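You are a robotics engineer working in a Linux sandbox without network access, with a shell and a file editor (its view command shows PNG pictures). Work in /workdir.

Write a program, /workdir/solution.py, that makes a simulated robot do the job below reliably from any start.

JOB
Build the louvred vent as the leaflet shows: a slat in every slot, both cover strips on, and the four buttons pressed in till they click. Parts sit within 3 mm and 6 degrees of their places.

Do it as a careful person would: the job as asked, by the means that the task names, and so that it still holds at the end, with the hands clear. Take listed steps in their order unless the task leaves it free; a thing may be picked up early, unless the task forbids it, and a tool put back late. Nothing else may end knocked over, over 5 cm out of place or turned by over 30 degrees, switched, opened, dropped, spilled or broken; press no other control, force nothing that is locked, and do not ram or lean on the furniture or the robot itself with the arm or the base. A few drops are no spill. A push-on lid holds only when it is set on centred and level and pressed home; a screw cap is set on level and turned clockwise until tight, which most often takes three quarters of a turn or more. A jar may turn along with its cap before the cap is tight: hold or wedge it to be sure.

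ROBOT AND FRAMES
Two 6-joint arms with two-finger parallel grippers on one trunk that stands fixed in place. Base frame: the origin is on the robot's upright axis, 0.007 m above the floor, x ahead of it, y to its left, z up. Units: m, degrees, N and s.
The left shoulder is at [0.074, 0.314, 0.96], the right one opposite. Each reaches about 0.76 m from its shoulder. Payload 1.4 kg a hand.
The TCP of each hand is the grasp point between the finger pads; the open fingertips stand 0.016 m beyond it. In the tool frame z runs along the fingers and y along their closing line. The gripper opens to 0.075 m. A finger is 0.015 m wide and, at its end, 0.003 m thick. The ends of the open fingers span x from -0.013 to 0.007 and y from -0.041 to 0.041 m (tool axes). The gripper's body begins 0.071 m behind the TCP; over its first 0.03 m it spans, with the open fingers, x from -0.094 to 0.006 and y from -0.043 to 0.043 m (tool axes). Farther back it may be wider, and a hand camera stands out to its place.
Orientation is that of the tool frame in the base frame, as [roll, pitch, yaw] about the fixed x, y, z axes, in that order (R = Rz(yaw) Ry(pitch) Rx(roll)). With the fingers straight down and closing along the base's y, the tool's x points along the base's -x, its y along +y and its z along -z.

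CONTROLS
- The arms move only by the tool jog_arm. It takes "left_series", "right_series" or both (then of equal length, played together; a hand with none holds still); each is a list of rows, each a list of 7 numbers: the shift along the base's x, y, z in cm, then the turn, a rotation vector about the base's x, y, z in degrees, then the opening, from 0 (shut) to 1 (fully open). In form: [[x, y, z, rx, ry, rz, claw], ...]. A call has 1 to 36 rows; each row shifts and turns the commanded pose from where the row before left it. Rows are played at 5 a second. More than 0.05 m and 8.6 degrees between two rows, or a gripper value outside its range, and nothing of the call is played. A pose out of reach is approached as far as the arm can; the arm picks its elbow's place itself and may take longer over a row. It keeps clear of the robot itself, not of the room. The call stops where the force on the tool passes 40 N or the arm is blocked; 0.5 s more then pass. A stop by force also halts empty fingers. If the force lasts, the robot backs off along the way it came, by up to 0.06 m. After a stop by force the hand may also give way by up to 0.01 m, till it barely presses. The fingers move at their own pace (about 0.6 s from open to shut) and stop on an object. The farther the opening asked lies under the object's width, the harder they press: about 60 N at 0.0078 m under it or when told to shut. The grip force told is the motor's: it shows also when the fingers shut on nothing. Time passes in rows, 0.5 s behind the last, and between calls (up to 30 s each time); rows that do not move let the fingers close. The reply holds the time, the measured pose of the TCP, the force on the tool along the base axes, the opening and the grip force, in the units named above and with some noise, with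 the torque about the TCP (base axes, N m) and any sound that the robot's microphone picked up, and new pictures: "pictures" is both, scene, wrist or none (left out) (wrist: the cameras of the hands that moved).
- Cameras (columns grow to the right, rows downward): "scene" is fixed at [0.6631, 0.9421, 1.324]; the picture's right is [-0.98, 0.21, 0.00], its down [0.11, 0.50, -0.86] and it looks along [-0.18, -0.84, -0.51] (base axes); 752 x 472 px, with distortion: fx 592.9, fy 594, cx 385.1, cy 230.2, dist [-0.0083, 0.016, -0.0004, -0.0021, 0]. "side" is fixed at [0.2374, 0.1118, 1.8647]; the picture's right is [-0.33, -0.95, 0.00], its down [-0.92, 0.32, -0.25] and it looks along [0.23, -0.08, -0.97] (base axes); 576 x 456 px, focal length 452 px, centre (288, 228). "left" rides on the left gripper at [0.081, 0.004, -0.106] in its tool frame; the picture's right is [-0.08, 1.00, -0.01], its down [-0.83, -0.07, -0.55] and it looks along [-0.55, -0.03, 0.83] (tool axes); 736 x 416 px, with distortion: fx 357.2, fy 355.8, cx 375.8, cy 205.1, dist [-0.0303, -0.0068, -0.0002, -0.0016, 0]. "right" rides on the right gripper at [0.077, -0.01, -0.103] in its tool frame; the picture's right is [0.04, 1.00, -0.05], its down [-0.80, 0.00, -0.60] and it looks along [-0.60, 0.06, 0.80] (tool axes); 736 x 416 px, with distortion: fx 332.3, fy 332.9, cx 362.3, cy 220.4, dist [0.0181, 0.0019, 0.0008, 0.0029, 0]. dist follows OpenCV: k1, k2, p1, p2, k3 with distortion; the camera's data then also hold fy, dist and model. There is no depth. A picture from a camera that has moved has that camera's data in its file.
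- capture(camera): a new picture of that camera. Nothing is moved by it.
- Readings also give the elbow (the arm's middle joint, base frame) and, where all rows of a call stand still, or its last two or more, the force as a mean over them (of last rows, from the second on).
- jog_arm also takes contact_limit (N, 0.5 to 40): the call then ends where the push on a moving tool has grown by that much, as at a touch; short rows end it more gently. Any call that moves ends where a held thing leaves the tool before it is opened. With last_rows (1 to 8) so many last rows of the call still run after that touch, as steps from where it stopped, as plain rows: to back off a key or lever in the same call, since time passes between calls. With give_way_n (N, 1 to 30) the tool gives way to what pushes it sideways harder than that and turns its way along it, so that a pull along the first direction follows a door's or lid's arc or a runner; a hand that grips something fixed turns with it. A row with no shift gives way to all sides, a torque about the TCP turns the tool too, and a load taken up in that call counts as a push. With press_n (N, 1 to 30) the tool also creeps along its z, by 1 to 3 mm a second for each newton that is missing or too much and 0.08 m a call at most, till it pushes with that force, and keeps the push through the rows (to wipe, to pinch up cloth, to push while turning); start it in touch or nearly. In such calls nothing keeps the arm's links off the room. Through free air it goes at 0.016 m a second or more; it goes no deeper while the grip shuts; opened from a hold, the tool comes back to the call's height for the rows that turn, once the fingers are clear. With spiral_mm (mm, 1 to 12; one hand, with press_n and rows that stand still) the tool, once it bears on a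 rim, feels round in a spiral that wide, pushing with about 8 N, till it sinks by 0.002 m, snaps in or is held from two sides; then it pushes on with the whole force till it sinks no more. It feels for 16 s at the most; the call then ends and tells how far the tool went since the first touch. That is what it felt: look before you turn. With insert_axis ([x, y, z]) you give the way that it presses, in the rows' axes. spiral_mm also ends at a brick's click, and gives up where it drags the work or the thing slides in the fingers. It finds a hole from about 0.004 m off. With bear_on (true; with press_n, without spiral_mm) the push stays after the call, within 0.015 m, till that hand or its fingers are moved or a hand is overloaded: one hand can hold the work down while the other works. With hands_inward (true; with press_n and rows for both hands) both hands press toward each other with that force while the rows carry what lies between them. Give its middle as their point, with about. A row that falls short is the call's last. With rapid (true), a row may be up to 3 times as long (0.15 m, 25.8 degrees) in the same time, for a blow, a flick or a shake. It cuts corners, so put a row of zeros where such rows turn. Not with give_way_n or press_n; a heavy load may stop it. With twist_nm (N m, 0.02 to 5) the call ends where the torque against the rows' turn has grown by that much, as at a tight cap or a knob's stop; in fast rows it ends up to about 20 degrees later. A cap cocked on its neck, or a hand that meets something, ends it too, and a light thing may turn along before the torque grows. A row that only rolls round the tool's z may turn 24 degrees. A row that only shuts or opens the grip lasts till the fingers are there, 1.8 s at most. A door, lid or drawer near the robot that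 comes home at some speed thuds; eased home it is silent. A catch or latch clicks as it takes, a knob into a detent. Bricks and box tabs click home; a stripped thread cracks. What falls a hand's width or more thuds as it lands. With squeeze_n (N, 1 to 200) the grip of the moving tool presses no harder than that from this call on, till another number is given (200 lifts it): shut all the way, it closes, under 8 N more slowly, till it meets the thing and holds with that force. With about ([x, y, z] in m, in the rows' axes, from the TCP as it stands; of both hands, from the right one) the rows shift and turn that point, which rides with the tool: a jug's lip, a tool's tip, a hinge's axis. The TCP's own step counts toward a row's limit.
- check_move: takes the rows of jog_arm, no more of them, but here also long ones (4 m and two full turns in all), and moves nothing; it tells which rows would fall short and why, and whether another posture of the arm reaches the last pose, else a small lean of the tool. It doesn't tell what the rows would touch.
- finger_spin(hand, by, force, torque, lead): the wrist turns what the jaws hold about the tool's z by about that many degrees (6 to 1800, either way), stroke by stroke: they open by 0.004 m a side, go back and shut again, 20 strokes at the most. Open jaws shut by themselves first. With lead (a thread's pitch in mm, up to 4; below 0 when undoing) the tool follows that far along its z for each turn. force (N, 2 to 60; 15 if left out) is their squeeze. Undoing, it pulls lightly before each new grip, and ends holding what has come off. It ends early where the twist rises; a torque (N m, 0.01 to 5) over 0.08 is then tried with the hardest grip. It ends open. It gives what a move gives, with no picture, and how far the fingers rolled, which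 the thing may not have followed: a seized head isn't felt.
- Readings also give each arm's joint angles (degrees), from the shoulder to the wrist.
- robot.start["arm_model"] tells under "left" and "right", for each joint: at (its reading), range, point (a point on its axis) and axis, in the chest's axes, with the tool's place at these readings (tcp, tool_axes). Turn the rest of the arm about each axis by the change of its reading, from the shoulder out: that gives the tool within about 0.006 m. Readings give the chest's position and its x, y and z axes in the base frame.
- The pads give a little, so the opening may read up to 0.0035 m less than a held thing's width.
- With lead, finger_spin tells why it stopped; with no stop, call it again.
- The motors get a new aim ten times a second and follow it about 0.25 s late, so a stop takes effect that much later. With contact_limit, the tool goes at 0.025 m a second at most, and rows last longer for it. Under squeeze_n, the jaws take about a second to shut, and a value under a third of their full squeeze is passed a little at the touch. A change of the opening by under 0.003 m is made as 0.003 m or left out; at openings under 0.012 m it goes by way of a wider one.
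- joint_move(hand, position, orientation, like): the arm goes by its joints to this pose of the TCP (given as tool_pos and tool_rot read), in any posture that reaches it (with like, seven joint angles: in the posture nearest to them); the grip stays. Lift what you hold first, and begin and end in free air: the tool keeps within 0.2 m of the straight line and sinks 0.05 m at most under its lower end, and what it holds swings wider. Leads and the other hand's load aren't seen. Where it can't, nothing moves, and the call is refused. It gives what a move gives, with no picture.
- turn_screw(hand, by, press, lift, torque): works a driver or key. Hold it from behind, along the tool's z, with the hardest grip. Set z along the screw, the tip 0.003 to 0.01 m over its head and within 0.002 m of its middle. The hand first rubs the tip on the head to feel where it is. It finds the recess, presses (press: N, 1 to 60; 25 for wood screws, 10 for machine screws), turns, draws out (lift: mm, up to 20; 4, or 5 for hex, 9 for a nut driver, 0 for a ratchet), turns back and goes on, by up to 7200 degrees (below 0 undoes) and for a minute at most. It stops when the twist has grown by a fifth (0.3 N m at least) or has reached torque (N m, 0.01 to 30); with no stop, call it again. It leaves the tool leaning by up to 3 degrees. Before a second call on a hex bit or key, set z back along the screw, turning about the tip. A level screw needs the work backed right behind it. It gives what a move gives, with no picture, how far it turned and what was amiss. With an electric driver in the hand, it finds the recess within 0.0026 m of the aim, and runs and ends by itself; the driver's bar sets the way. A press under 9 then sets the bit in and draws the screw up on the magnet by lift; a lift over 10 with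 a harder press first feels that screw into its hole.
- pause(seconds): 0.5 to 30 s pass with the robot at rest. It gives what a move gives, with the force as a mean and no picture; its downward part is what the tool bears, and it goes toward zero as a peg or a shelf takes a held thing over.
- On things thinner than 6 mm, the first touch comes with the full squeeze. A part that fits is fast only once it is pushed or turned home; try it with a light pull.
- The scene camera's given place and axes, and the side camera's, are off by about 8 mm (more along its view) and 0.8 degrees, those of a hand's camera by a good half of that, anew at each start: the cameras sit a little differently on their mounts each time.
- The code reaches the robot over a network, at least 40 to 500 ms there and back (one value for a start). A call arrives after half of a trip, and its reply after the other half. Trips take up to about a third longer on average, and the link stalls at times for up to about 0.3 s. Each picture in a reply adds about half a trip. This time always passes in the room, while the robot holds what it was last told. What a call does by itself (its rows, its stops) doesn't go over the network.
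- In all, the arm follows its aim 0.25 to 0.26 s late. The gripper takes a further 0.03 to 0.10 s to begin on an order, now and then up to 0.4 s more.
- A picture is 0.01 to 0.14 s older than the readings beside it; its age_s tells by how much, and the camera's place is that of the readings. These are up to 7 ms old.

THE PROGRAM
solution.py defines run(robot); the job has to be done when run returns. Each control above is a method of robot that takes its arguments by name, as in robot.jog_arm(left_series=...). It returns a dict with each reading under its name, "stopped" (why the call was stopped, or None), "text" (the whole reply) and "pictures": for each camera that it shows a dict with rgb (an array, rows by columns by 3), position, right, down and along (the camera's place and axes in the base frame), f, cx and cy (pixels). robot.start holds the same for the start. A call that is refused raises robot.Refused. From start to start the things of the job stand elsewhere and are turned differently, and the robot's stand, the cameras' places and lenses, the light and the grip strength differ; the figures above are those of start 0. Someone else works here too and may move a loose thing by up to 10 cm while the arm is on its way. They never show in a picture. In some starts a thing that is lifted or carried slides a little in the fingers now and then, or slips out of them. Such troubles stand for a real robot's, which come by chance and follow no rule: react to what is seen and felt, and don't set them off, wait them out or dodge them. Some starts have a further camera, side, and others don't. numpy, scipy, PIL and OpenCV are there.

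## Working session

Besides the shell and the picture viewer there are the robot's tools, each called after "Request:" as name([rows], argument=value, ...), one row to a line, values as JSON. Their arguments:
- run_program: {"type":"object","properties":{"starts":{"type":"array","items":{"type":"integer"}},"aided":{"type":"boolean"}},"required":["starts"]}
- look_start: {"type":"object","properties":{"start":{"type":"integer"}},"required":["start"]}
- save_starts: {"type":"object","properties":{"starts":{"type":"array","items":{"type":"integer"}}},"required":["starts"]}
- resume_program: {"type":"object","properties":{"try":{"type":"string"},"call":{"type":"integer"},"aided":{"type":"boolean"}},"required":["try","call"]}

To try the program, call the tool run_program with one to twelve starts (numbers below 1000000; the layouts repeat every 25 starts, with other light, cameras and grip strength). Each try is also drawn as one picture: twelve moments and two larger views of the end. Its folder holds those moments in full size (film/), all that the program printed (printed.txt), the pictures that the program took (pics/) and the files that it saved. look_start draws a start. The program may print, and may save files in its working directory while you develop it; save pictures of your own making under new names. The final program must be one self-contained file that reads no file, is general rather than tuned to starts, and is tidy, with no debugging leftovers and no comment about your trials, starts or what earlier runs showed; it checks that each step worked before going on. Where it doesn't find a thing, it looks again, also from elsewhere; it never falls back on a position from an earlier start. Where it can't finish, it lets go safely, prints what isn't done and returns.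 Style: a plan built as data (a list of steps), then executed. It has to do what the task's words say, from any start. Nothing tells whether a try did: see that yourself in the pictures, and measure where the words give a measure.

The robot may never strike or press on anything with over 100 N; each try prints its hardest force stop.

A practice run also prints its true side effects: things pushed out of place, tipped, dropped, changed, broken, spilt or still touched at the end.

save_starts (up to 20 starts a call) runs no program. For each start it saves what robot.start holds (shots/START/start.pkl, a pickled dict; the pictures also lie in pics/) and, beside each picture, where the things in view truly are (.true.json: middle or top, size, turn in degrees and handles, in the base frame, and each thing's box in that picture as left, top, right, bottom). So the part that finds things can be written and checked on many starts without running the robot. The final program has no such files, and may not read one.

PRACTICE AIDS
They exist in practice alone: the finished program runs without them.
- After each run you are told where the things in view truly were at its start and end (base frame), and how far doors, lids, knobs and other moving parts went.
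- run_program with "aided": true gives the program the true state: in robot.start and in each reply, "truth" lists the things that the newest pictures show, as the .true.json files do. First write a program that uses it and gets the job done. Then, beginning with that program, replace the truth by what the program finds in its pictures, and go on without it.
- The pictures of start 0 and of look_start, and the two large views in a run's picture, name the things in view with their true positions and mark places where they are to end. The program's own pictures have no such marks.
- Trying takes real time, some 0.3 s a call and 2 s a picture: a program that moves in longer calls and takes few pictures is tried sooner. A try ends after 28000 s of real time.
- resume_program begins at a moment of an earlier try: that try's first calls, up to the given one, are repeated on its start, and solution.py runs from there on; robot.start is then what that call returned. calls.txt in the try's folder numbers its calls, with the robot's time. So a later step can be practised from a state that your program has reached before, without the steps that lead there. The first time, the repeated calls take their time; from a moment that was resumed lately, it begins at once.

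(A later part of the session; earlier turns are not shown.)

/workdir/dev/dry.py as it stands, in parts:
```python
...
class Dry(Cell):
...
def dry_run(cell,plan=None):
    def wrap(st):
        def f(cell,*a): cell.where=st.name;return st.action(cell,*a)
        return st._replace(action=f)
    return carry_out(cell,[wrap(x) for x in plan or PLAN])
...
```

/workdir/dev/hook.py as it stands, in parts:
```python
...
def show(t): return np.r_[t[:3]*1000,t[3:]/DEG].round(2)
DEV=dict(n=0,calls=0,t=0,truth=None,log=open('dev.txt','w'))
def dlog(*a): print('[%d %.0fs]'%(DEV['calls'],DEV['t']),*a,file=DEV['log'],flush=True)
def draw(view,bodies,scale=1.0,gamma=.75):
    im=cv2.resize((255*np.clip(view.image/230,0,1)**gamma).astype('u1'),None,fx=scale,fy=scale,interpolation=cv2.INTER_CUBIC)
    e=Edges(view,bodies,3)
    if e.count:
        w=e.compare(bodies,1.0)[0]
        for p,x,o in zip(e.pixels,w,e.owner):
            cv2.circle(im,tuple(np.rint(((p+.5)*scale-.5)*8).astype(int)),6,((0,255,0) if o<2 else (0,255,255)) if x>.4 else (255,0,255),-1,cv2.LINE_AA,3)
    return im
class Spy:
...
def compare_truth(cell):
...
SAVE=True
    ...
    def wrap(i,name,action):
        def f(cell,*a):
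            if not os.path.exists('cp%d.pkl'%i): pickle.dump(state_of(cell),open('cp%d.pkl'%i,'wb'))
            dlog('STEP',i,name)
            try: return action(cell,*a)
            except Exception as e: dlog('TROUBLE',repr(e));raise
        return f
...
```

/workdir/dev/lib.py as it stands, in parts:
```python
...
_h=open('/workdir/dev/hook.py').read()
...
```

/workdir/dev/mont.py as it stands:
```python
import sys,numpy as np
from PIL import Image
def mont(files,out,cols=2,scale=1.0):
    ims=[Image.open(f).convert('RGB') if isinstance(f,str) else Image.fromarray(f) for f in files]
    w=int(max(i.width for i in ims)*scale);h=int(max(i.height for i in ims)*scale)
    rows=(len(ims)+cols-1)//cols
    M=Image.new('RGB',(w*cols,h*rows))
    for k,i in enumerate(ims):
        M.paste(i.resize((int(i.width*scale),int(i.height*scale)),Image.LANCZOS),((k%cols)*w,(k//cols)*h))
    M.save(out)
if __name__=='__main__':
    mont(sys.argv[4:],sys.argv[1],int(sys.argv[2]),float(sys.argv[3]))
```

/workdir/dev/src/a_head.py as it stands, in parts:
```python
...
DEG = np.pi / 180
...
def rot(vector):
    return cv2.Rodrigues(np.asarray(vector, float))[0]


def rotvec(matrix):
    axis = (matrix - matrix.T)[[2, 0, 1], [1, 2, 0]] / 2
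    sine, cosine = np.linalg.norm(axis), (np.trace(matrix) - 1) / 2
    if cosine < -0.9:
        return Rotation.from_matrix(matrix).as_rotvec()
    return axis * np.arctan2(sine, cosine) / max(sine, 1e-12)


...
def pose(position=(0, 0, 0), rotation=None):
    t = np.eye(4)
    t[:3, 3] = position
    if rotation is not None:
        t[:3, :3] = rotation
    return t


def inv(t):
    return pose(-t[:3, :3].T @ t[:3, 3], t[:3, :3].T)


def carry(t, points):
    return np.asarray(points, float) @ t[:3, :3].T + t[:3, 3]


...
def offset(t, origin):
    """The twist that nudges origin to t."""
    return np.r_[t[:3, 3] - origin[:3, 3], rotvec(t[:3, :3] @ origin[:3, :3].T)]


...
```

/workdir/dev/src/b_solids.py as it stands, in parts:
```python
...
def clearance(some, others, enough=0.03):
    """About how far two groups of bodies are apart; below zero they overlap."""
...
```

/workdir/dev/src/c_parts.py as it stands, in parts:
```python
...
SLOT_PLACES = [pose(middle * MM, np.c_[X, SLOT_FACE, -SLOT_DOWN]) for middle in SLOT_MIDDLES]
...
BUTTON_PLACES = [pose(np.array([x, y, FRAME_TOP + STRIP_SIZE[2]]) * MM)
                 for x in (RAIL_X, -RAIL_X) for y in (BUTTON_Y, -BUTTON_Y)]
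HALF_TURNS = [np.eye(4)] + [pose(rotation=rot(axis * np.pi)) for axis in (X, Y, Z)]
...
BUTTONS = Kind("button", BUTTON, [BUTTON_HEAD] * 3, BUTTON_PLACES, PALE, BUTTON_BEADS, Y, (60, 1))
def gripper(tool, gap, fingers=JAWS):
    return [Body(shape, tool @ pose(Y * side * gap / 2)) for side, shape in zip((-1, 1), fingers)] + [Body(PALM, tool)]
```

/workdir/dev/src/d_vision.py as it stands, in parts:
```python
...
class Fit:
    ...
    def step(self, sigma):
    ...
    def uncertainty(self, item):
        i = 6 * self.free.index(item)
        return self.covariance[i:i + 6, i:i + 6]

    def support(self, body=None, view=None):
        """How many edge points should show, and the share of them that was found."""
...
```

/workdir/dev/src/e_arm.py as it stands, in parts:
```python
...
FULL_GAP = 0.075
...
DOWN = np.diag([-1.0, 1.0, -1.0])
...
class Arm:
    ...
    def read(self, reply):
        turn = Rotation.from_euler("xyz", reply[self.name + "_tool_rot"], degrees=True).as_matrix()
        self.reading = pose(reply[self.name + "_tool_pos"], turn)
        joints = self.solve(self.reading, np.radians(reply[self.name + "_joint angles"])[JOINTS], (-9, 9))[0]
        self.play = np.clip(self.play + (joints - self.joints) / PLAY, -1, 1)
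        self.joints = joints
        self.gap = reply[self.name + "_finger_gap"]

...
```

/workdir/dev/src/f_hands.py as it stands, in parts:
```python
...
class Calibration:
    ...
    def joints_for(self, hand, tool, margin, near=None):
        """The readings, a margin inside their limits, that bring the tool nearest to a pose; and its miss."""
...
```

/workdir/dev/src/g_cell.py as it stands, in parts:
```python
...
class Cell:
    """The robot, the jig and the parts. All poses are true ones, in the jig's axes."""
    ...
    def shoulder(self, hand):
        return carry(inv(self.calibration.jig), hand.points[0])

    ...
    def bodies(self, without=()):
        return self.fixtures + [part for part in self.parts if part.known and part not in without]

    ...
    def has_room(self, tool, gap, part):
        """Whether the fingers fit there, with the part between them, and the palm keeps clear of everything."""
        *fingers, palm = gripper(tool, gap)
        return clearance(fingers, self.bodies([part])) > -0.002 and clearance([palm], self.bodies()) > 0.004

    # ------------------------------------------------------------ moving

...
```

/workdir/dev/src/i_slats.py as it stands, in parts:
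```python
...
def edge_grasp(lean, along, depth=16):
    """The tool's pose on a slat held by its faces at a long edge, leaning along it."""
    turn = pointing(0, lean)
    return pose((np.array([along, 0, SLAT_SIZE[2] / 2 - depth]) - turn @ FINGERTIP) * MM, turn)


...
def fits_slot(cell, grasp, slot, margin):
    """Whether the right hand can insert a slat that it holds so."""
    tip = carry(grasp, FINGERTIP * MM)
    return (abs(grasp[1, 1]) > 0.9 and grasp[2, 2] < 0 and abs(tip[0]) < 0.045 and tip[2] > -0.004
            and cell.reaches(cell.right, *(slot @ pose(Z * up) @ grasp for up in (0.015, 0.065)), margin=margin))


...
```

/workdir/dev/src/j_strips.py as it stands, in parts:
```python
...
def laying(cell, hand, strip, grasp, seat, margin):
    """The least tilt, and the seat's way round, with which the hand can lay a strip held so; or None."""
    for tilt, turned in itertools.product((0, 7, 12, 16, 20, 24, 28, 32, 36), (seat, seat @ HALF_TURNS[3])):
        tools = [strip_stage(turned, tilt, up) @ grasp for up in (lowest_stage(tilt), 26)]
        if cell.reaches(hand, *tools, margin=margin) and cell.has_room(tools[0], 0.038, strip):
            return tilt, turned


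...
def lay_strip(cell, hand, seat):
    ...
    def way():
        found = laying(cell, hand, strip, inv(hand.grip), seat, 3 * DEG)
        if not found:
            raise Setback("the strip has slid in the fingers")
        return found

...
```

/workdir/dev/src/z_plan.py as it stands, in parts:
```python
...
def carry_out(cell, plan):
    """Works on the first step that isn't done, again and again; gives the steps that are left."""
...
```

```bash
cd /workdir && cat dev/hook.py dev/dry.py dev/lib.py dev/build.py dev/log.sh dev/x_button.py; ls runs
```

```text
# ======== DEV HOOK ========
import pickle,os,sys,time,traceback,copy
np.set_printoptions(suppress=True,linewidth=200,precision=2)
def show(t): return np.r_[t[:3]*1000,t[3:]/DEG].round(2)
DEV=dict(n=0,calls=0,t=0,truth=None,log=open('dev.txt','w'))
def dlog(*a): print('[%d %.0fs]'%(DEV['calls'],DEV['t']),*a,file=DEV['log'],flush=True)
def draw(view,bodies,scale=1.0,gamma=.75):
    im=cv2.resize((255*np.clip(view.image/230,0,1)**gamma).astype('u1'),None,fx=scale,fy=scale,interpolation=cv2.INTER_CUBIC)
    e=Edges(view,bodies,3)
    if e.count:
        w=e.compare(bodies,1.0)[0]
        for p,x,o in zip(e.pixels,w,e.owner):
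            cv2.circle(im,tuple(np.rint(((p+.5)*scale-.5)*8).astype(int)),6,((0,255,0) if o<2 else (0,255,255)) if x>.4 else (255,0,255),-1,cv2.LINE_AA,3)
    return im
class Spy:
    def __init__(s,r): s.r=r;s.start=r.start;s.Refused=r.Refused
    def __getattr__(s,k):
        f=getattr(s.r,k)
        def g(**a):
            try: r=f(**a)
            except s.Refused as e: dlog('REFUSED',k,e);raise
            DEV['calls']+=1;DEV['t']=r.get('time_s',DEV['t'])
            if r.get('truth'): DEV['truth']=r['truth']
            extra=[l for l in r['text'].split('\n') if not l.startswith(('left_','right_','chest','time','left joints','right joints','truth'))]
            if extra and k!='capture': dlog(k,extra)
            return r
        return g
def state_of(cell):
    return dict(hands=[{k:(cell.parts.index(v) if k=='part' and v else v.__dict__ if k=='palette' else v) for k,v in h.__dict__.items()} for h in cell.hands],
      cal={k:v for k,v in cell.calibration.__dict__.items() if k not in('hands','sightings')},
      sight=[(cell.hands.index(s[0]),)+s[1:] for s in cell.calibration.sightings],
      parts=[{k:v for k,v in p.__dict__.items() if k not in('shape','kind')} for p in cell.parts],
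      rest={k:v for k,v in cell.__dict__.items() if k not in('robot','hands','left','right','calibration','fixtures','slats','strips','buttons','parts')},calls=DEV['calls'])
def restore(cell,s):
    for h,d in zip(cell.hands,s['hands']):
        pal=d.get('palette');h.__dict__.update({k:v for k,v in d.items() if k!='palette'});h.palette.__dict__.update(pal or {});h.part=None if d['part'] is None else cell.parts[d['part']]
    cell.calibration.__dict__.update(s['cal']);cell.calibration.sightings=[(cell.hands[x[0]],)+x[1:] for x in s['sight']]
    for p,d in zip(cell.parts,s['parts']): p.__dict__.update(d)
    cell.__dict__.update(s['rest'])
_measure=Cell.measure
def measure(self,views,doubts=None,*a,**k):
    os.makedirs('o',exist_ok=True)
    before=[v.place for v in views];pb={p:p.place for p in doubts or {}};n0=len(self.calibration.sightings)
    DEV['n']+=1;n=DEV['n']
    if SAVE: pickle.dump(dict(state=state_of(self),views=[dict(hand=v.hand.name,picture=v.picture) for v in views],doubts={self.parts.index(p):c for p,c in (doubts or {}).items()}),open('o/%03d.pkl'%n,'wb'))
    fit=_measure(self,views,doubts,*a,**k)
    for v,b in zip(views,before):
        c,s=fit.support(None,v);dlog(' look',n,v.hand.name,c,round(s,2),show(offset(v.place,b)))
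        cv2.imwrite('o/%03d%s.jpg'%(n,v.hand.name[0]),draw(v,fit.bodies)[...,::-1],[1,88])
    for p,b in pb.items():
        if p in fit.free: dlog('   ',p.kind.name,[(fit.support(p,v)[0],round(float(fit.support(p,v)[1]),2)) for v in views],'moved',show(offset(inv(b)@p.place,np.eye(4))),'sd',show(np.sqrt(np.diag(fit.uncertainty(p))))[:3])
    compare_truth(self)
    return fit
def true_jig(tr):
    sl=[t for t in tr if 'slat' in t['name']];bt=[t for t in tr if 'button' in t['name']]
    if len(sl)<7 or len(bt)<4: return None
    a=np.mean([t['centre'] for t in sl],0);b=np.mean([t['centre'] for t in bt],0)
    yaw=np.arctan2(-(a-b)[0],(a-b)[1])-np.arctan2(-10,630.5)
    return pose(a-rot(Z*yaw)@[0,.2782,.0268],rot(Z*yaw))
def compare_truth(cell):
    tr=DEV['truth'];DEV['truth']=None
    if not tr: return
    if DEV.get('J') is None: DEV['J']=true_jig(cell.robot.start.get('truth') or [])
    if DEV['J'] is None and not any(p.seat is not None for p in cell.parts): DEV['J']=true_jig(tr)
    if DEV['J'] is None: return
    J=inv(DEV['J']);told=DEV.setdefault('told',set())
    for t in tr:
        kind=[k for k in('slat','strip','button') if k in t['name']]
        if 'frame' in t['name']: c=carry(J,t['centre'])-[0,0,.0245];d=[np.linalg.norm(c)*3];kind=['frame']
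        elif not kind: continue
        else: c=carry(J,t['centre']);d=[np.linalg.norm(carry(p.place,[0,0,-.0035 if kind[0]=='button' else 0])-c) for p in cell.parts if p.kind.name==kind[0] and p.known]
        key=(kind[0],*t['centre'])
        if d and min(d)>.006 and key not in told: told.add(key);dlog('    TRUTH',kind[0],(c*1000).round(),'yaw',t.get('yaw'),'tilt',t.get('tilt'),'off',round(min(d)*1000))
Cell.measure=measure
_vinit=View.__init__
def vinit(self,picture,*a,**k): _vinit(self,picture,*a,**k);self.picture=picture
View.__init__=vinit
_lead=Cell.lead
def lead(self,hand,*stages,**k):
    q0=hand.joints;r=_lead(self,hand,*stages,**k);g=stages[-1][0] if isinstance(stages[-1],tuple) else stages[-1]
    pickle.dump(dict(h=hand.name,by=sys._getframe(1).f_code.co_name,q0=q0,q=hand.joints,aim=hand.aim,goal=self.joints_for(hand,g,hand.joints),n=len(stages),part=hand.part and hand.part.kind.name,F=hand.force,t=DEV['t']),open('leads.pkl','ab'))
    dlog(' lead',hand.name[0],sys._getframe(1).f_code.co_name,'err',show(offset(self.tool(hand),g)).round(1),'F',hand.force.round(1),'gap',round(hand.gap*1000,1));return r
Cell.lead=lead
_grip=Cell.grip
def grip_(self,hand,part,*a,**k):
    r=_grip(self,hand,part,*a,**k);dlog(' grip',hand.name,r,round(hand.gap*1000,1));return r
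Cell.grip=grip_
SAVE=True
def run(robot):
    cfg=eval(open('/workdir/dev/cfg.txt').read());robot=Spy(robot);plan=list(PLAN);t0=time.process_time()
    if 'arm_model' not in robot.start or cfg.get('resume'):
        now=robot.start;robot.start=pickle.load(open(cfg['resume']+'/start.pkl','rb'))
        cell=Cell(robot);s=pickle.load(open(cfg['resume']+'/cp%d.pkl'%cfg['step'],'rb'));restore(cell,s);DEV['calls']=s['calls']
        cell.take_in(now);first=cfg['step']
    else: cell=Cell(robot);first=0
    pickle.dump(robot.start,open('start.pkl','wb'))
    if cfg.get('extra'): exec(open('/workdir/dev/'+cfg['extra']).read(),globals());plan=list(PLAN)
    def wrap(i,name,action):
        def f(cell,*a):
            if not os.path.exists('cp%d.pkl'%i): pickle.dump(state_of(cell),open('cp%d.pkl'%i,'wb'))
            dlog('STEP',i,name)
            try: return action(cell,*a)
            except Exception as e: dlog('TROUBLE',repr(e));raise
        return f
    plan=[(n,wrap(i,n,f),a) for i,(n,f,a) in enumerate(plan)][first:cfg.get('until',99)]
    try: carry_out(cell,plan)
    finally:
        pickle.dump(state_of(cell),open('cp%d.pkl'%(first+len(plan)),'wb'));dlog('END cpu',time.process_time()-t0)
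# kinematic dry run: python3 dev/dry.py first last
exec(open('/workdir/dev/lib.py').read())
class Bot(FakeRobot): pass
_mounts={}
class Dry(Cell):
    def __init__(s,st,seed=0,verbose=False):
        S=pickle.load(open(f'/workdir/shots/{st}/start.pkl','rb'));s.rng=rng=np.random.default_rng(seed*100+st)
        Hand.find_mount=lambda self,picture:inv(self.reading)@camera_pose(picture)
        Cell.__init__(s,Bot(S));tr=things_of(st);J=jig_from(tr);s.verbose=verbose
        s.calibration.jig=pose(rng.normal(0,.006,3))@J;s.calibration.sightings=[(h,) for h in s.hands]
        for h in s.hands: h.errors[0]+=rng.normal(0,1,6)*np.array([1,1,1,2.5,2,4])*DEG;h.adrift=False
        s.truth={}
        for p,t in zip(s.parts[7:9],[t for t in tr if 'strip' in t['name']]):
            s.truth[p]=inv(J)@pose(t['centre'],rot(Z*(t['yaw']-90)*DEG));s.truth[p][2,3]=.0127
        s.time=0;s.worst=(1,'');s.notes=[]
    def send(s,hand,rows):
        t=hand.forward(hand.told if hasattr(hand,'told') else hand.joints);q=hand.joints;by=sys._getframe(1).f_code.co_name
        s.time+=len(rows)*.2+.8
        for r in rows:
            assert np.linalg.norm(r[:3])<5 and np.linalg.norm(r[3:6])<8.6 and 0<=r[6]<=1,r
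        if by=='travel':
            obst=s.obstacles(hand)
            for i,r in enumerate(rows):
                t=nudge(t,np.array(r[:6])*np.repeat([.01,DEG],3));q=hand.solve(t,q,(-9,9))[0]
                if i%2==0:
                    c=clearance(s.moving(hand,s.calibration.tool(hand,q)),obst)
                    if c<s.worst[0]: s.worst=(c,s.where+' '+sys._getframe(2).f_code.co_name)
        hand.told=hand.aim;hand.joints=getattr(s,'goal',None) if by=='lead' else hand.aim.copy()
        hand.reading=hand.forward(hand.joints)
        if not hand.part: hand.gap=hand.claw*FULL_GAP
        else: hand.part.place=s.tool(hand)@hand.grip
    def lead(s,hand,*stages,**k):
        q=hand.joints
        for g in stages:
            g=g[0] if isinstance(g,tuple) else g;q,miss=s.calibration.joints_for(hand,g,.5*DEG,q)
            if miss>5e-4: s.notes.append('%s %s miss %.1f'%(s.where,sys._getframe(1).f_code.co_name,miss*1000))
        s.goal=q;Cell.lead(s,hand,*stages,**k)
        if isinstance(stages[-1],tuple) and stages[-1][1][2]<-7: s.clicks+=1
    def anchor(s,hand): pass
    def grip(s,hand,part):
        grip=inv(s.tool(hand))@part.place;hand.gap=hand.width=part.kind.size[np.abs(grip[1,:3]).argmax()];hand.claw=0.
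        hand.part,hand.grip=part,between_pads(nudge(grip,s.rng.normal(0,1,6)*[.0015,0,.0015,0,.02,0]));return True
    def look(s,hand): return type('V',(),{})()
    def sight(s,hands,part,doubt): return True
def recognise(cell,part,views): part.place=cell.truth[part];part.known=True
def dry_run(cell,plan=None):
    def wrap(st):
        def f(cell,*a): cell.where=st.name;return st.action(cell,*a)
        return st._replace(action=f)
    return carry_out(cell,[wrap(x) for x in plan or PLAN])
_lay=laying
def laying(cell,hand,strip,grasp,seat,margin):
    r=_lay(cell,hand,strip,grasp,seat,margin)
    if r and hand.part and seat[0,3]>0: cell.tilt=(hand.name[0],r[0],round(grasp[1,3]*1000),round(np.degrees(np.arcsin(grasp[1,2]))))
    return r
if __name__=='__main__':
    for st in range(int(sys.argv[1]),int(sys.argv[2])+1):
        t0=time.time();c=Dry(st,int(sys.argv[3]) if len(sys.argv)>3 else 0);left=dry_run(c)
        print(st,'LEFT' if left else 'ok',[x.name for x in left][:1],'sim %.0f cpu %.0f'%(c.time,time.time()-t0),'worst %.0f %s'%(c.worst[0]*1000,c.worst[1]),getattr(c,'tilt',None),c.notes[:3],flush=True)
import sys,pickle,glob,json,time,os
sys.path.insert(0,'/workdir/dev')
import build
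open('/tmp/sol_%d.py'%os.getpid(),'w').write(build.text())
exec(compile(build.text(),'/tmp/sol_%d.py'%os.getpid(),'exec'))
from mont import mont
from PIL import Image
np.set_printoptions(suppress=True,linewidth=200,precision=2)
def tool_of(r,h): return pose(r[h+'_tool_pos'],Rotation.from_euler('xyz',r[h+'_tool_rot'],degrees=True).as_matrix())
def show(t): return np.r_[t[:3]*1000,t[3:]/DEG].round(2)
def draw(view,bodies,scale=1.5,screens=True,dots=True,gamma=.75):
    im=cv2.resize((255*np.clip(view.image/230,0,1)**gamma).astype('u1'),None,fx=scale,fy=scale,interpolation=cv2.INTER_CUBIC)
    if screens and view.screens:
        g=np.stack(np.meshgrid(np.arange(0,view.size[0],5),np.arange(0,view.size[1],5)),-1).reshape(-1,2)
        m=view.trace([],view.rays(g))[1]
        for p in g[m==ROBOT]: im[int(p[1]*scale),int(p[0]*scale)]=(0,200,255)
    e=Edges(view,bodies,3)
    if e.count and dots:
        w=e.compare(bodies,1.0)[0]
        for p,x in zip(e.pixels,w):
            cv2.circle(im,tuple(np.rint(((p+.5)*scale-.5)*8).astype(int)),7,(0,255,0) if x>.4 else (255,0,255),-1,cv2.LINE_AA,3)
    return im
def things_of(st):
    tr=[t for f in sorted(glob.glob(f'/workdir/shots/{st}/pics/*.true.json')) for t in json.load(open(f))['things']]
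    return list({(t['name'],tuple(t['centre'])):t for t in tr}.values())
def jig_from(tr):
    sl=[t for t in tr if 'slat' in t['name']];bt=[t for t in tr if 'button' in t['name']]
    if len(sl)<7 or len(bt)<4: return None
    a=np.mean([t['centre'] for t in sl],0);b=np.mean([t['centre'] for t in bt],0)
    yaw=np.arctan2(-(a-b)[0],(a-b)[1])-np.arctan2(-10,630.5)
    return pose(a-rot(Z*yaw)@[0,.2782,.0268],rot(Z*yaw))
_h=open('/workdir/dev/hook.py').read()
exec(_h[_h.index('def state_of'):_h.index('_measure=')])
class FakeRobot:
    class Refused(Exception): pass
    def __init__(s,start): s.start=start
_cells={}
def cell_at(run,name):
    """cell restored from a checkpoint ('cp8') or a look ('o/013'); returns cell, views, doubts"""
    if run not in _cells: _cells[run]=Cell(FakeRobot(pickle.load(open(f'/workdir/runs/{run}/start.pkl','rb'))))
    cell=_cells[run];d=pickle.load(open(f'/workdir/runs/{run}/{name}.pkl','rb'))
    restore(cell,d.get('state',d));views=[]
    for v in d.get('views',[]):
        cell.robot.capture=lambda camera:dict(pictures={camera:v['picture']})
        views.append(cell.view(getattr(cell,v['hand'])))
    return cell,views,{cell.parts[i]:c for i,c in d.get('doubts',{}).items()}
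def records(path):
    f=open(path,'rb');out=[]
    while True:
        try: out.append(pickle.load(f))
        except EOFError: return out
import glob,sys
def text(extra=None):
    t=''.join(open(f).read() for f in sorted(glob.glob('/workdir/dev/src/*.py')))
    if extra:
        for e in extra: t+='\n'+open(e).read()
    return t
if __name__=='__main__':
    open('/workdir/solution.py','w').write(text(sys.argv[1:]))
#!/bin/bash
# log.sh run from to : part of dev.txt
sed -n "/$2/,/${3:-END}/p" /workdir/runs/$1/dev.txt | grep -v "${4:-zzzz}" | sed 's/  */ /g; s/\[ /[/g; s/ \]/]/g' | cut -c1-150
def peek(cell):
    h=cell.right;b=cell.buttons[0]
    park(cell,cell.left)
    turn=pointing(-10,30);grasp=pose((np.array([0,0,-4])-turn@np.array([3,0,15]))*MM,turn)
    take(cell,h,b,grasp,0.014,spread(np.array([1,1,1]),.01))
    cell.look([h],{b:spread(2,5)})
    cell.travel(h,pose((-0.06,0.0,0.13))@pose(rotation=rot(Z*1.0))@grasp)
    for yaw,pitch in ((-60,35),(-90,42),(-20,42)):
        cell.travel(cell.left,cell.vantage(cell.left,[b.place[:3,3]-[0,0,.01]],yaw,pitch,.17),gap=FULL_GAP)
        cell.look(cell.hands)
PLAN.append(('peek',peek,()))
002_start1
004_start5
005_start5
006_start5
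007_start0
007_start10
007_start19
007_start2
007_start5
007_start7
008_start5
009_start5
010_start5
011_start5
012_start5
013_start5
014_start0
014_start10
014_start2
014_start7
```

View /workdir/start0/pics/000_scene.png

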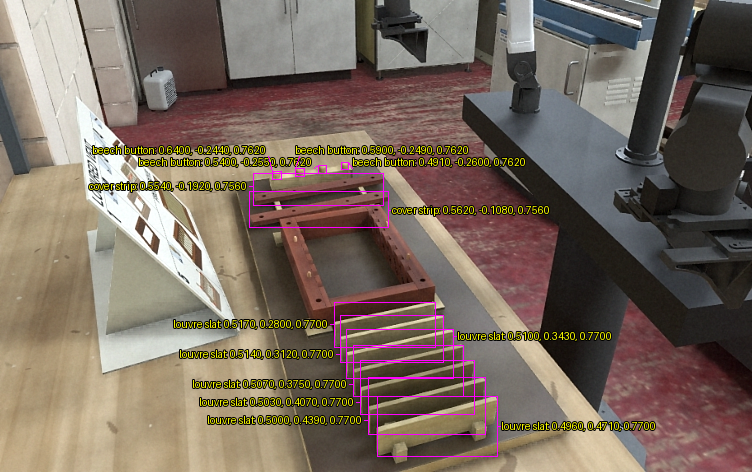

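```bash
cd /workdir && ls runs/014_start0 runs/014_start0/o | head -40; cat runs/014_start0/printed.txt | head; tail -5 runs/014_start0/calls.txt
```

```text
runs/014_start0:
calls.txt
cp0.pkl
cp1.pkl
cp14.pkl
cp2.pkl
cp3.pkl
cp4.pkl
dev.txt
film
film.png
leads.pkl
o
pics
printed.txt
solution.py
start.pkl

runs/014_start0/o:
001.pkl
001r.jpg
002.pkl
002r.jpg
003.pkl
003r.jpg
004.pkl
004r.jpg
005.pkl
005r.jpg
006.pkl
006l.jpg
007.pkl
007l.jpg
008.pkl
008l.jpg
009.pkl
009l.jpg
010.pkl
010l.jpg
011.pkl
slat 4: the left hand has no free way
slat 4: the left hand has no free way
slat 4: the left hand has no free way
not done: slat 4
125 294.4 s jog_arm
126 296.0 s jog_arm
127 305.3 s jog_arm
128 307.8 s jog_arm
129 310.3 s jog_arm
```

```bash
cd /workdir && python3 - <<'E'
import re
p='dev/hook.py';s=open(p).read()
a=s.index('def state_of');b=s.index('def true_jig')
s=s[:a]+'''def seat_index(p): return None if p.seat is None else [i for i,x in enumerate(p.kind.seats) if x is p.seat][0]
def state_of(cell):
    return dict(hands=[{k:(cell.parts.index(v) if k=='part' and v else v.__dict__ if k=='palette' else v) for k,v in h.__dict__.items()} for h in cell.hands],
      cal={k:v for k,v in cell.calibration.__dict__.items() if k not in('hands','sightings')},
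      sight=[(cell.hands.index(s[0]),)+s[1:] for s in cell.calibration.sightings],
      parts=[{k:(seat_index(p) if k=='seat' else v) for k,v in p.__dict__.items() if k not in('shape','kind')} for p in cell.parts],
      fixtures=[b.place for b in cell.fixtures],
      rest={k:v for k,v in cell.__dict__.items() if k not in('robot','hands','left','right','calibration','fixtures','parts')},calls=DEV['calls'])
def restore(cell,s):
    s=copy.deepcopy(s)
    for h,d in zip(cell.hands,s['hands']):
        pal=d.get('palette');h.__dict__.update({k:v for k,v in d.items() if k!='palette'});h.palette.__dict__.update(pal or {});h.part=None if d['part'] is None else cell.parts[d['part']]
    cell.calibration.__dict__.update(s['cal']);cell.calibration.sightings=[(cell.hands[x[0]],)+x[1:] for x in s['sight']]
    for p,d in zip(cell.parts,s['parts']): p.__dict__.update(d);p.seat=None if d.get('seat') is None else p.kind.seats[d['seat']]
    for b,pl in zip(cell.fixtures,s.get('fixtures',[])): b.place=pl
    cell.__dict__.update(s['rest'])
_measure=Cell.measure
_best_fit=best_fit
def best_fit(*a,**k):
    DEV['fit']=_best_fit(*a,**k);return DEV['fit']
def measure(self,views,part=None,doubt=None,*a,**k):
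    os.makedirs('o',exist_ok=True)
    before=[v.place for v in views];b=part and part.place
    DEV['n']+=1;n=DEV['n']
    if SAVE: pickle.dump(dict(state=state_of(self),views=[dict(hand=v.hand.name,picture=v.picture) for v in views],doubts={self.parts.index(part):doubt} if part else {}),open('o/%03d.pkl'%n,'wb'))
    r=_measure(self,views,part,doubt,*a,**k);fit=DEV['fit']
    for v,c0 in zip(views,before):
        c,s=fit.support(None,v);dlog(' look',n,v.hand.name,c,round(s,2),show(offset(v.place,c0)))
        cv2.imwrite('o/%03d%s.jpg'%(n,v.hand.name[0]),draw(v,fit.bodies)[...,::-1],[1,88])
    if part and part in fit.free: dlog('   ',part.kind.name,[(fit.support(part,v)[0],round(float(fit.support(part,v)[1]),2)) for v in views],'moved',show(offset(inv(b)@part.place,np.eye(4))),'sd',show(np.sqrt(np.diag(fit.uncertainty(part))))[:3])
    compare_truth(self)
    return r
'''+s[b:]
s=s.replace(",F=hand.force,t=DEV['t'])",",t=DEV['t'])").replace("'F',hand.force.round(1),","")
a=s.index('    def wrap(i,name,action):')
s=s[:a]+'''    def wrap(i,step):
        def f(cell,*a):
            if not os.path.exists('cp%d.pkl'%i): pickle.dump(state_of(cell),open('cp%d.pkl'%i,'wb'))
            DEV['k']=DEV.get('k',0)+1;pickle.dump(state_of(cell),open('ck%d.pkl'%DEV['k'],'wb'))
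            dlog('STEP',i,step.name,'ck',DEV['k'])
            try: return step.action(cell,*a)
            except Exception as e: dlog('TROUBLE',repr(e));raise
        return step._replace(action=f)
    plan=[wrap(i,x) for i,x in enumerate(plan)]
    plan=[x for i,x in enumerate(plan) if i<cfg.get('until',99) and (i>=first or x.seat is not None and not cfg.get('skip'))]
    try: left=carry_out(cell,plan);print('LEFT',[x.name for x in left]);dlog('LEFT',[x.name for x in left])
    finally:
        pickle.dump(state_of(cell),open('cp_end.pkl','wb'));dlog('END cpu',time.process_time()-t0)
'''
s=s.replace("s=pickle.load(open(cfg['resume']+'/cp%d.pkl'%cfg['step'],'rb'))","s=pickle.load(open(cfg['resume']+'/'+cfg.get('ck','cp%d'%cfg['step'])+'.pkl','rb'))")
open(p,'w').write(s)
p='dev/lib.py';s=open(p).read()
s=s.replace("exec(_h[_h.index('def state_of')","import copy\nexec(_h[_h.index('def seat_index')")
open(p,'w').write(s)
E
sed -n '/^SAVE/,$p' dev/hook.py
```

```text
SAVE=True
def run(robot):
    cfg=eval(open('/workdir/dev/cfg.txt').read());robot=Spy(robot);plan=list(PLAN);t0=time.process_time()
    if 'arm_model' not in robot.start or cfg.get('resume'):
        now=robot.start;robot.start=pickle.load(open(cfg['resume']+'/start.pkl','rb'))
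        cell=Cell(robot);s=pickle.load(open(cfg['resume']+'/'+cfg.get('ck','cp%d'%cfg['step'])+'.pkl','rb'));restore(cell,s);DEV['calls']=s['calls']
        cell.take_in(now);first=cfg['step']
    else: cell=Cell(robot);first=0
    pickle.dump(robot.start,open('start.pkl','wb'))
    if cfg.get('extra'): exec(open('/workdir/dev/'+cfg['extra']).read(),globals());plan=list(PLAN)
    def wrap(i,step):
        def f(cell,*a):
            if not os.path.exists('cp%d.pkl'%i): pickle.dump(state_of(cell),open('cp%d.pkl'%i,'wb'))
            DEV['k']=DEV.get('k',0)+1;pickle.dump(state_of(cell),open('ck%d.pkl'%DEV['k'],'wb'))
            dlog('STEP',i,step.name,'ck',DEV['k'])
            try: return step.action(cell,*a)
            except Exception as e: dlog('TROUBLE',repr(e));raise
        return step._replace(action=f)
    plan=[wrap(i,x) for i,x in enumerate(plan)]
    plan=[x for i,x in enumerate(plan) if i<cfg.get('until',99) and (i>=first or x.seat is not None and not cfg.get('skip'))]
    try: left=carry_out(cell,plan);print('LEFT',[x.name for x in left]);dlog('LEFT',[x.name for x in left])
    finally:
        pickle.dump(state_of(cell),open('cp_end.pkl','wb'));dlog('END cpu',time.process_time()-t0)
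```

```bash
cd /workdir && python3 - <<'E'
def sub(p,a,b):
    s=open(p).read();assert a in s,(p,a);open(p,'w').write(s.replace(a,b))
sub('dev/src/g_cell.py','''        *fingers, palm = gripper(tool, gap)
        return clearance(fingers, self.bodies([part])) > -0.002 and clearance([palm], self.bodies()) > 0.004''',
'''        *fingers, palm = gripper(tool, gap)
        leeway = 0.005 if part in (self.left.part, self.right.part) else 0.0
        return (clearance(fingers, self.bodies([part])) > -0.002 - leeway
                and clearance([palm], self.bodies([part] if leeway else [])) > 0.004 - leeway)''')
sub('dev/src/j_strips.py','''        found = laying(cell, hand, strip, inv(hand.grip), seat, 3 * DEG)
''','''        found = (laying(cell, hand, strip, inv(hand.grip), seat, 3 * DEG)
                 or laying(cell, hand, strip, inv(hand.grip), seat, 0.5 * DEG))
''')
E
(python3 dev/dry.py 0 5 > /tmp/dry_a.txt 2>&1 &) ; python3 dev/dry.py 6 11 > /tmp/dry_b.txt 2>&1; sleep 20; cat /tmp/dry_a.txt /tmp/dry_b.txt
```

```text
button 1: the button has slid in the fingers
button 1: the button has slid in the fingers
button 1: the button has slid in the fingers
button 1: the button has slid in the fingers
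0 LEFT ['button 1'] sim 496 cpu 56 worst -5 slat 7 insert_slat ('l', 7, -117, 38) []
1 ok [] sim 635 cpu 47 worst 7 button 2 enter_button ('r', 28, -40, 40) []
button 3: the button has slid in the fingers
button 3: the button has slid in the fingers
button 3: the button has slid in the fingers
button 3: the button has slid in the fingers
2 LEFT ['button 3'] sim 551 cpu 36 worst 7 button 2 enter_button ('r', 16, -35, 21) []
button 1: the button has slid in the fingers
button 1: the button has slid in the fingers
button 1: the button has slid in the fingers
button 1: the button has slid in the fingers
3 LEFT ['button 1'] sim 517 cpu 45 worst 8 cover strip 1 lay_strip ('r', 28, -40, 40) []
4 ok [] sim 634 cpu 45 worst 7 button 1 enter_button ('r', 16, -40, 40) []
6 ok [] sim 628 cpu 41 worst 7 button 2 enter_button ('r', 16, -70, 41) []
7 ok [] sim 629 cpu 38 worst 5 button 1 enter_button ('r', 20, -39, 30) []
8 ok [] sim 638 cpu 46 worst 7 button 2 enter_button ('r', 16, -39, 39) []
slat 1: the hands cannot pass the slat
slat 1: the hands cannot pass the slat
slat 1: the hands cannot pass the slat
slat 1: the hands cannot pass the slat
9 LEFT ['slat 1'] sim 59 cpu 11 worst 21 slat 1 take None []
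10 ok [] sim 601 cpu 42 worst 7 button 2 enter_button ('r', 12, -32, 18) []
11 ok [] sim 634 cpu 40 worst 5 button 1 enter_button ('r', 28, -37, 27) []
```

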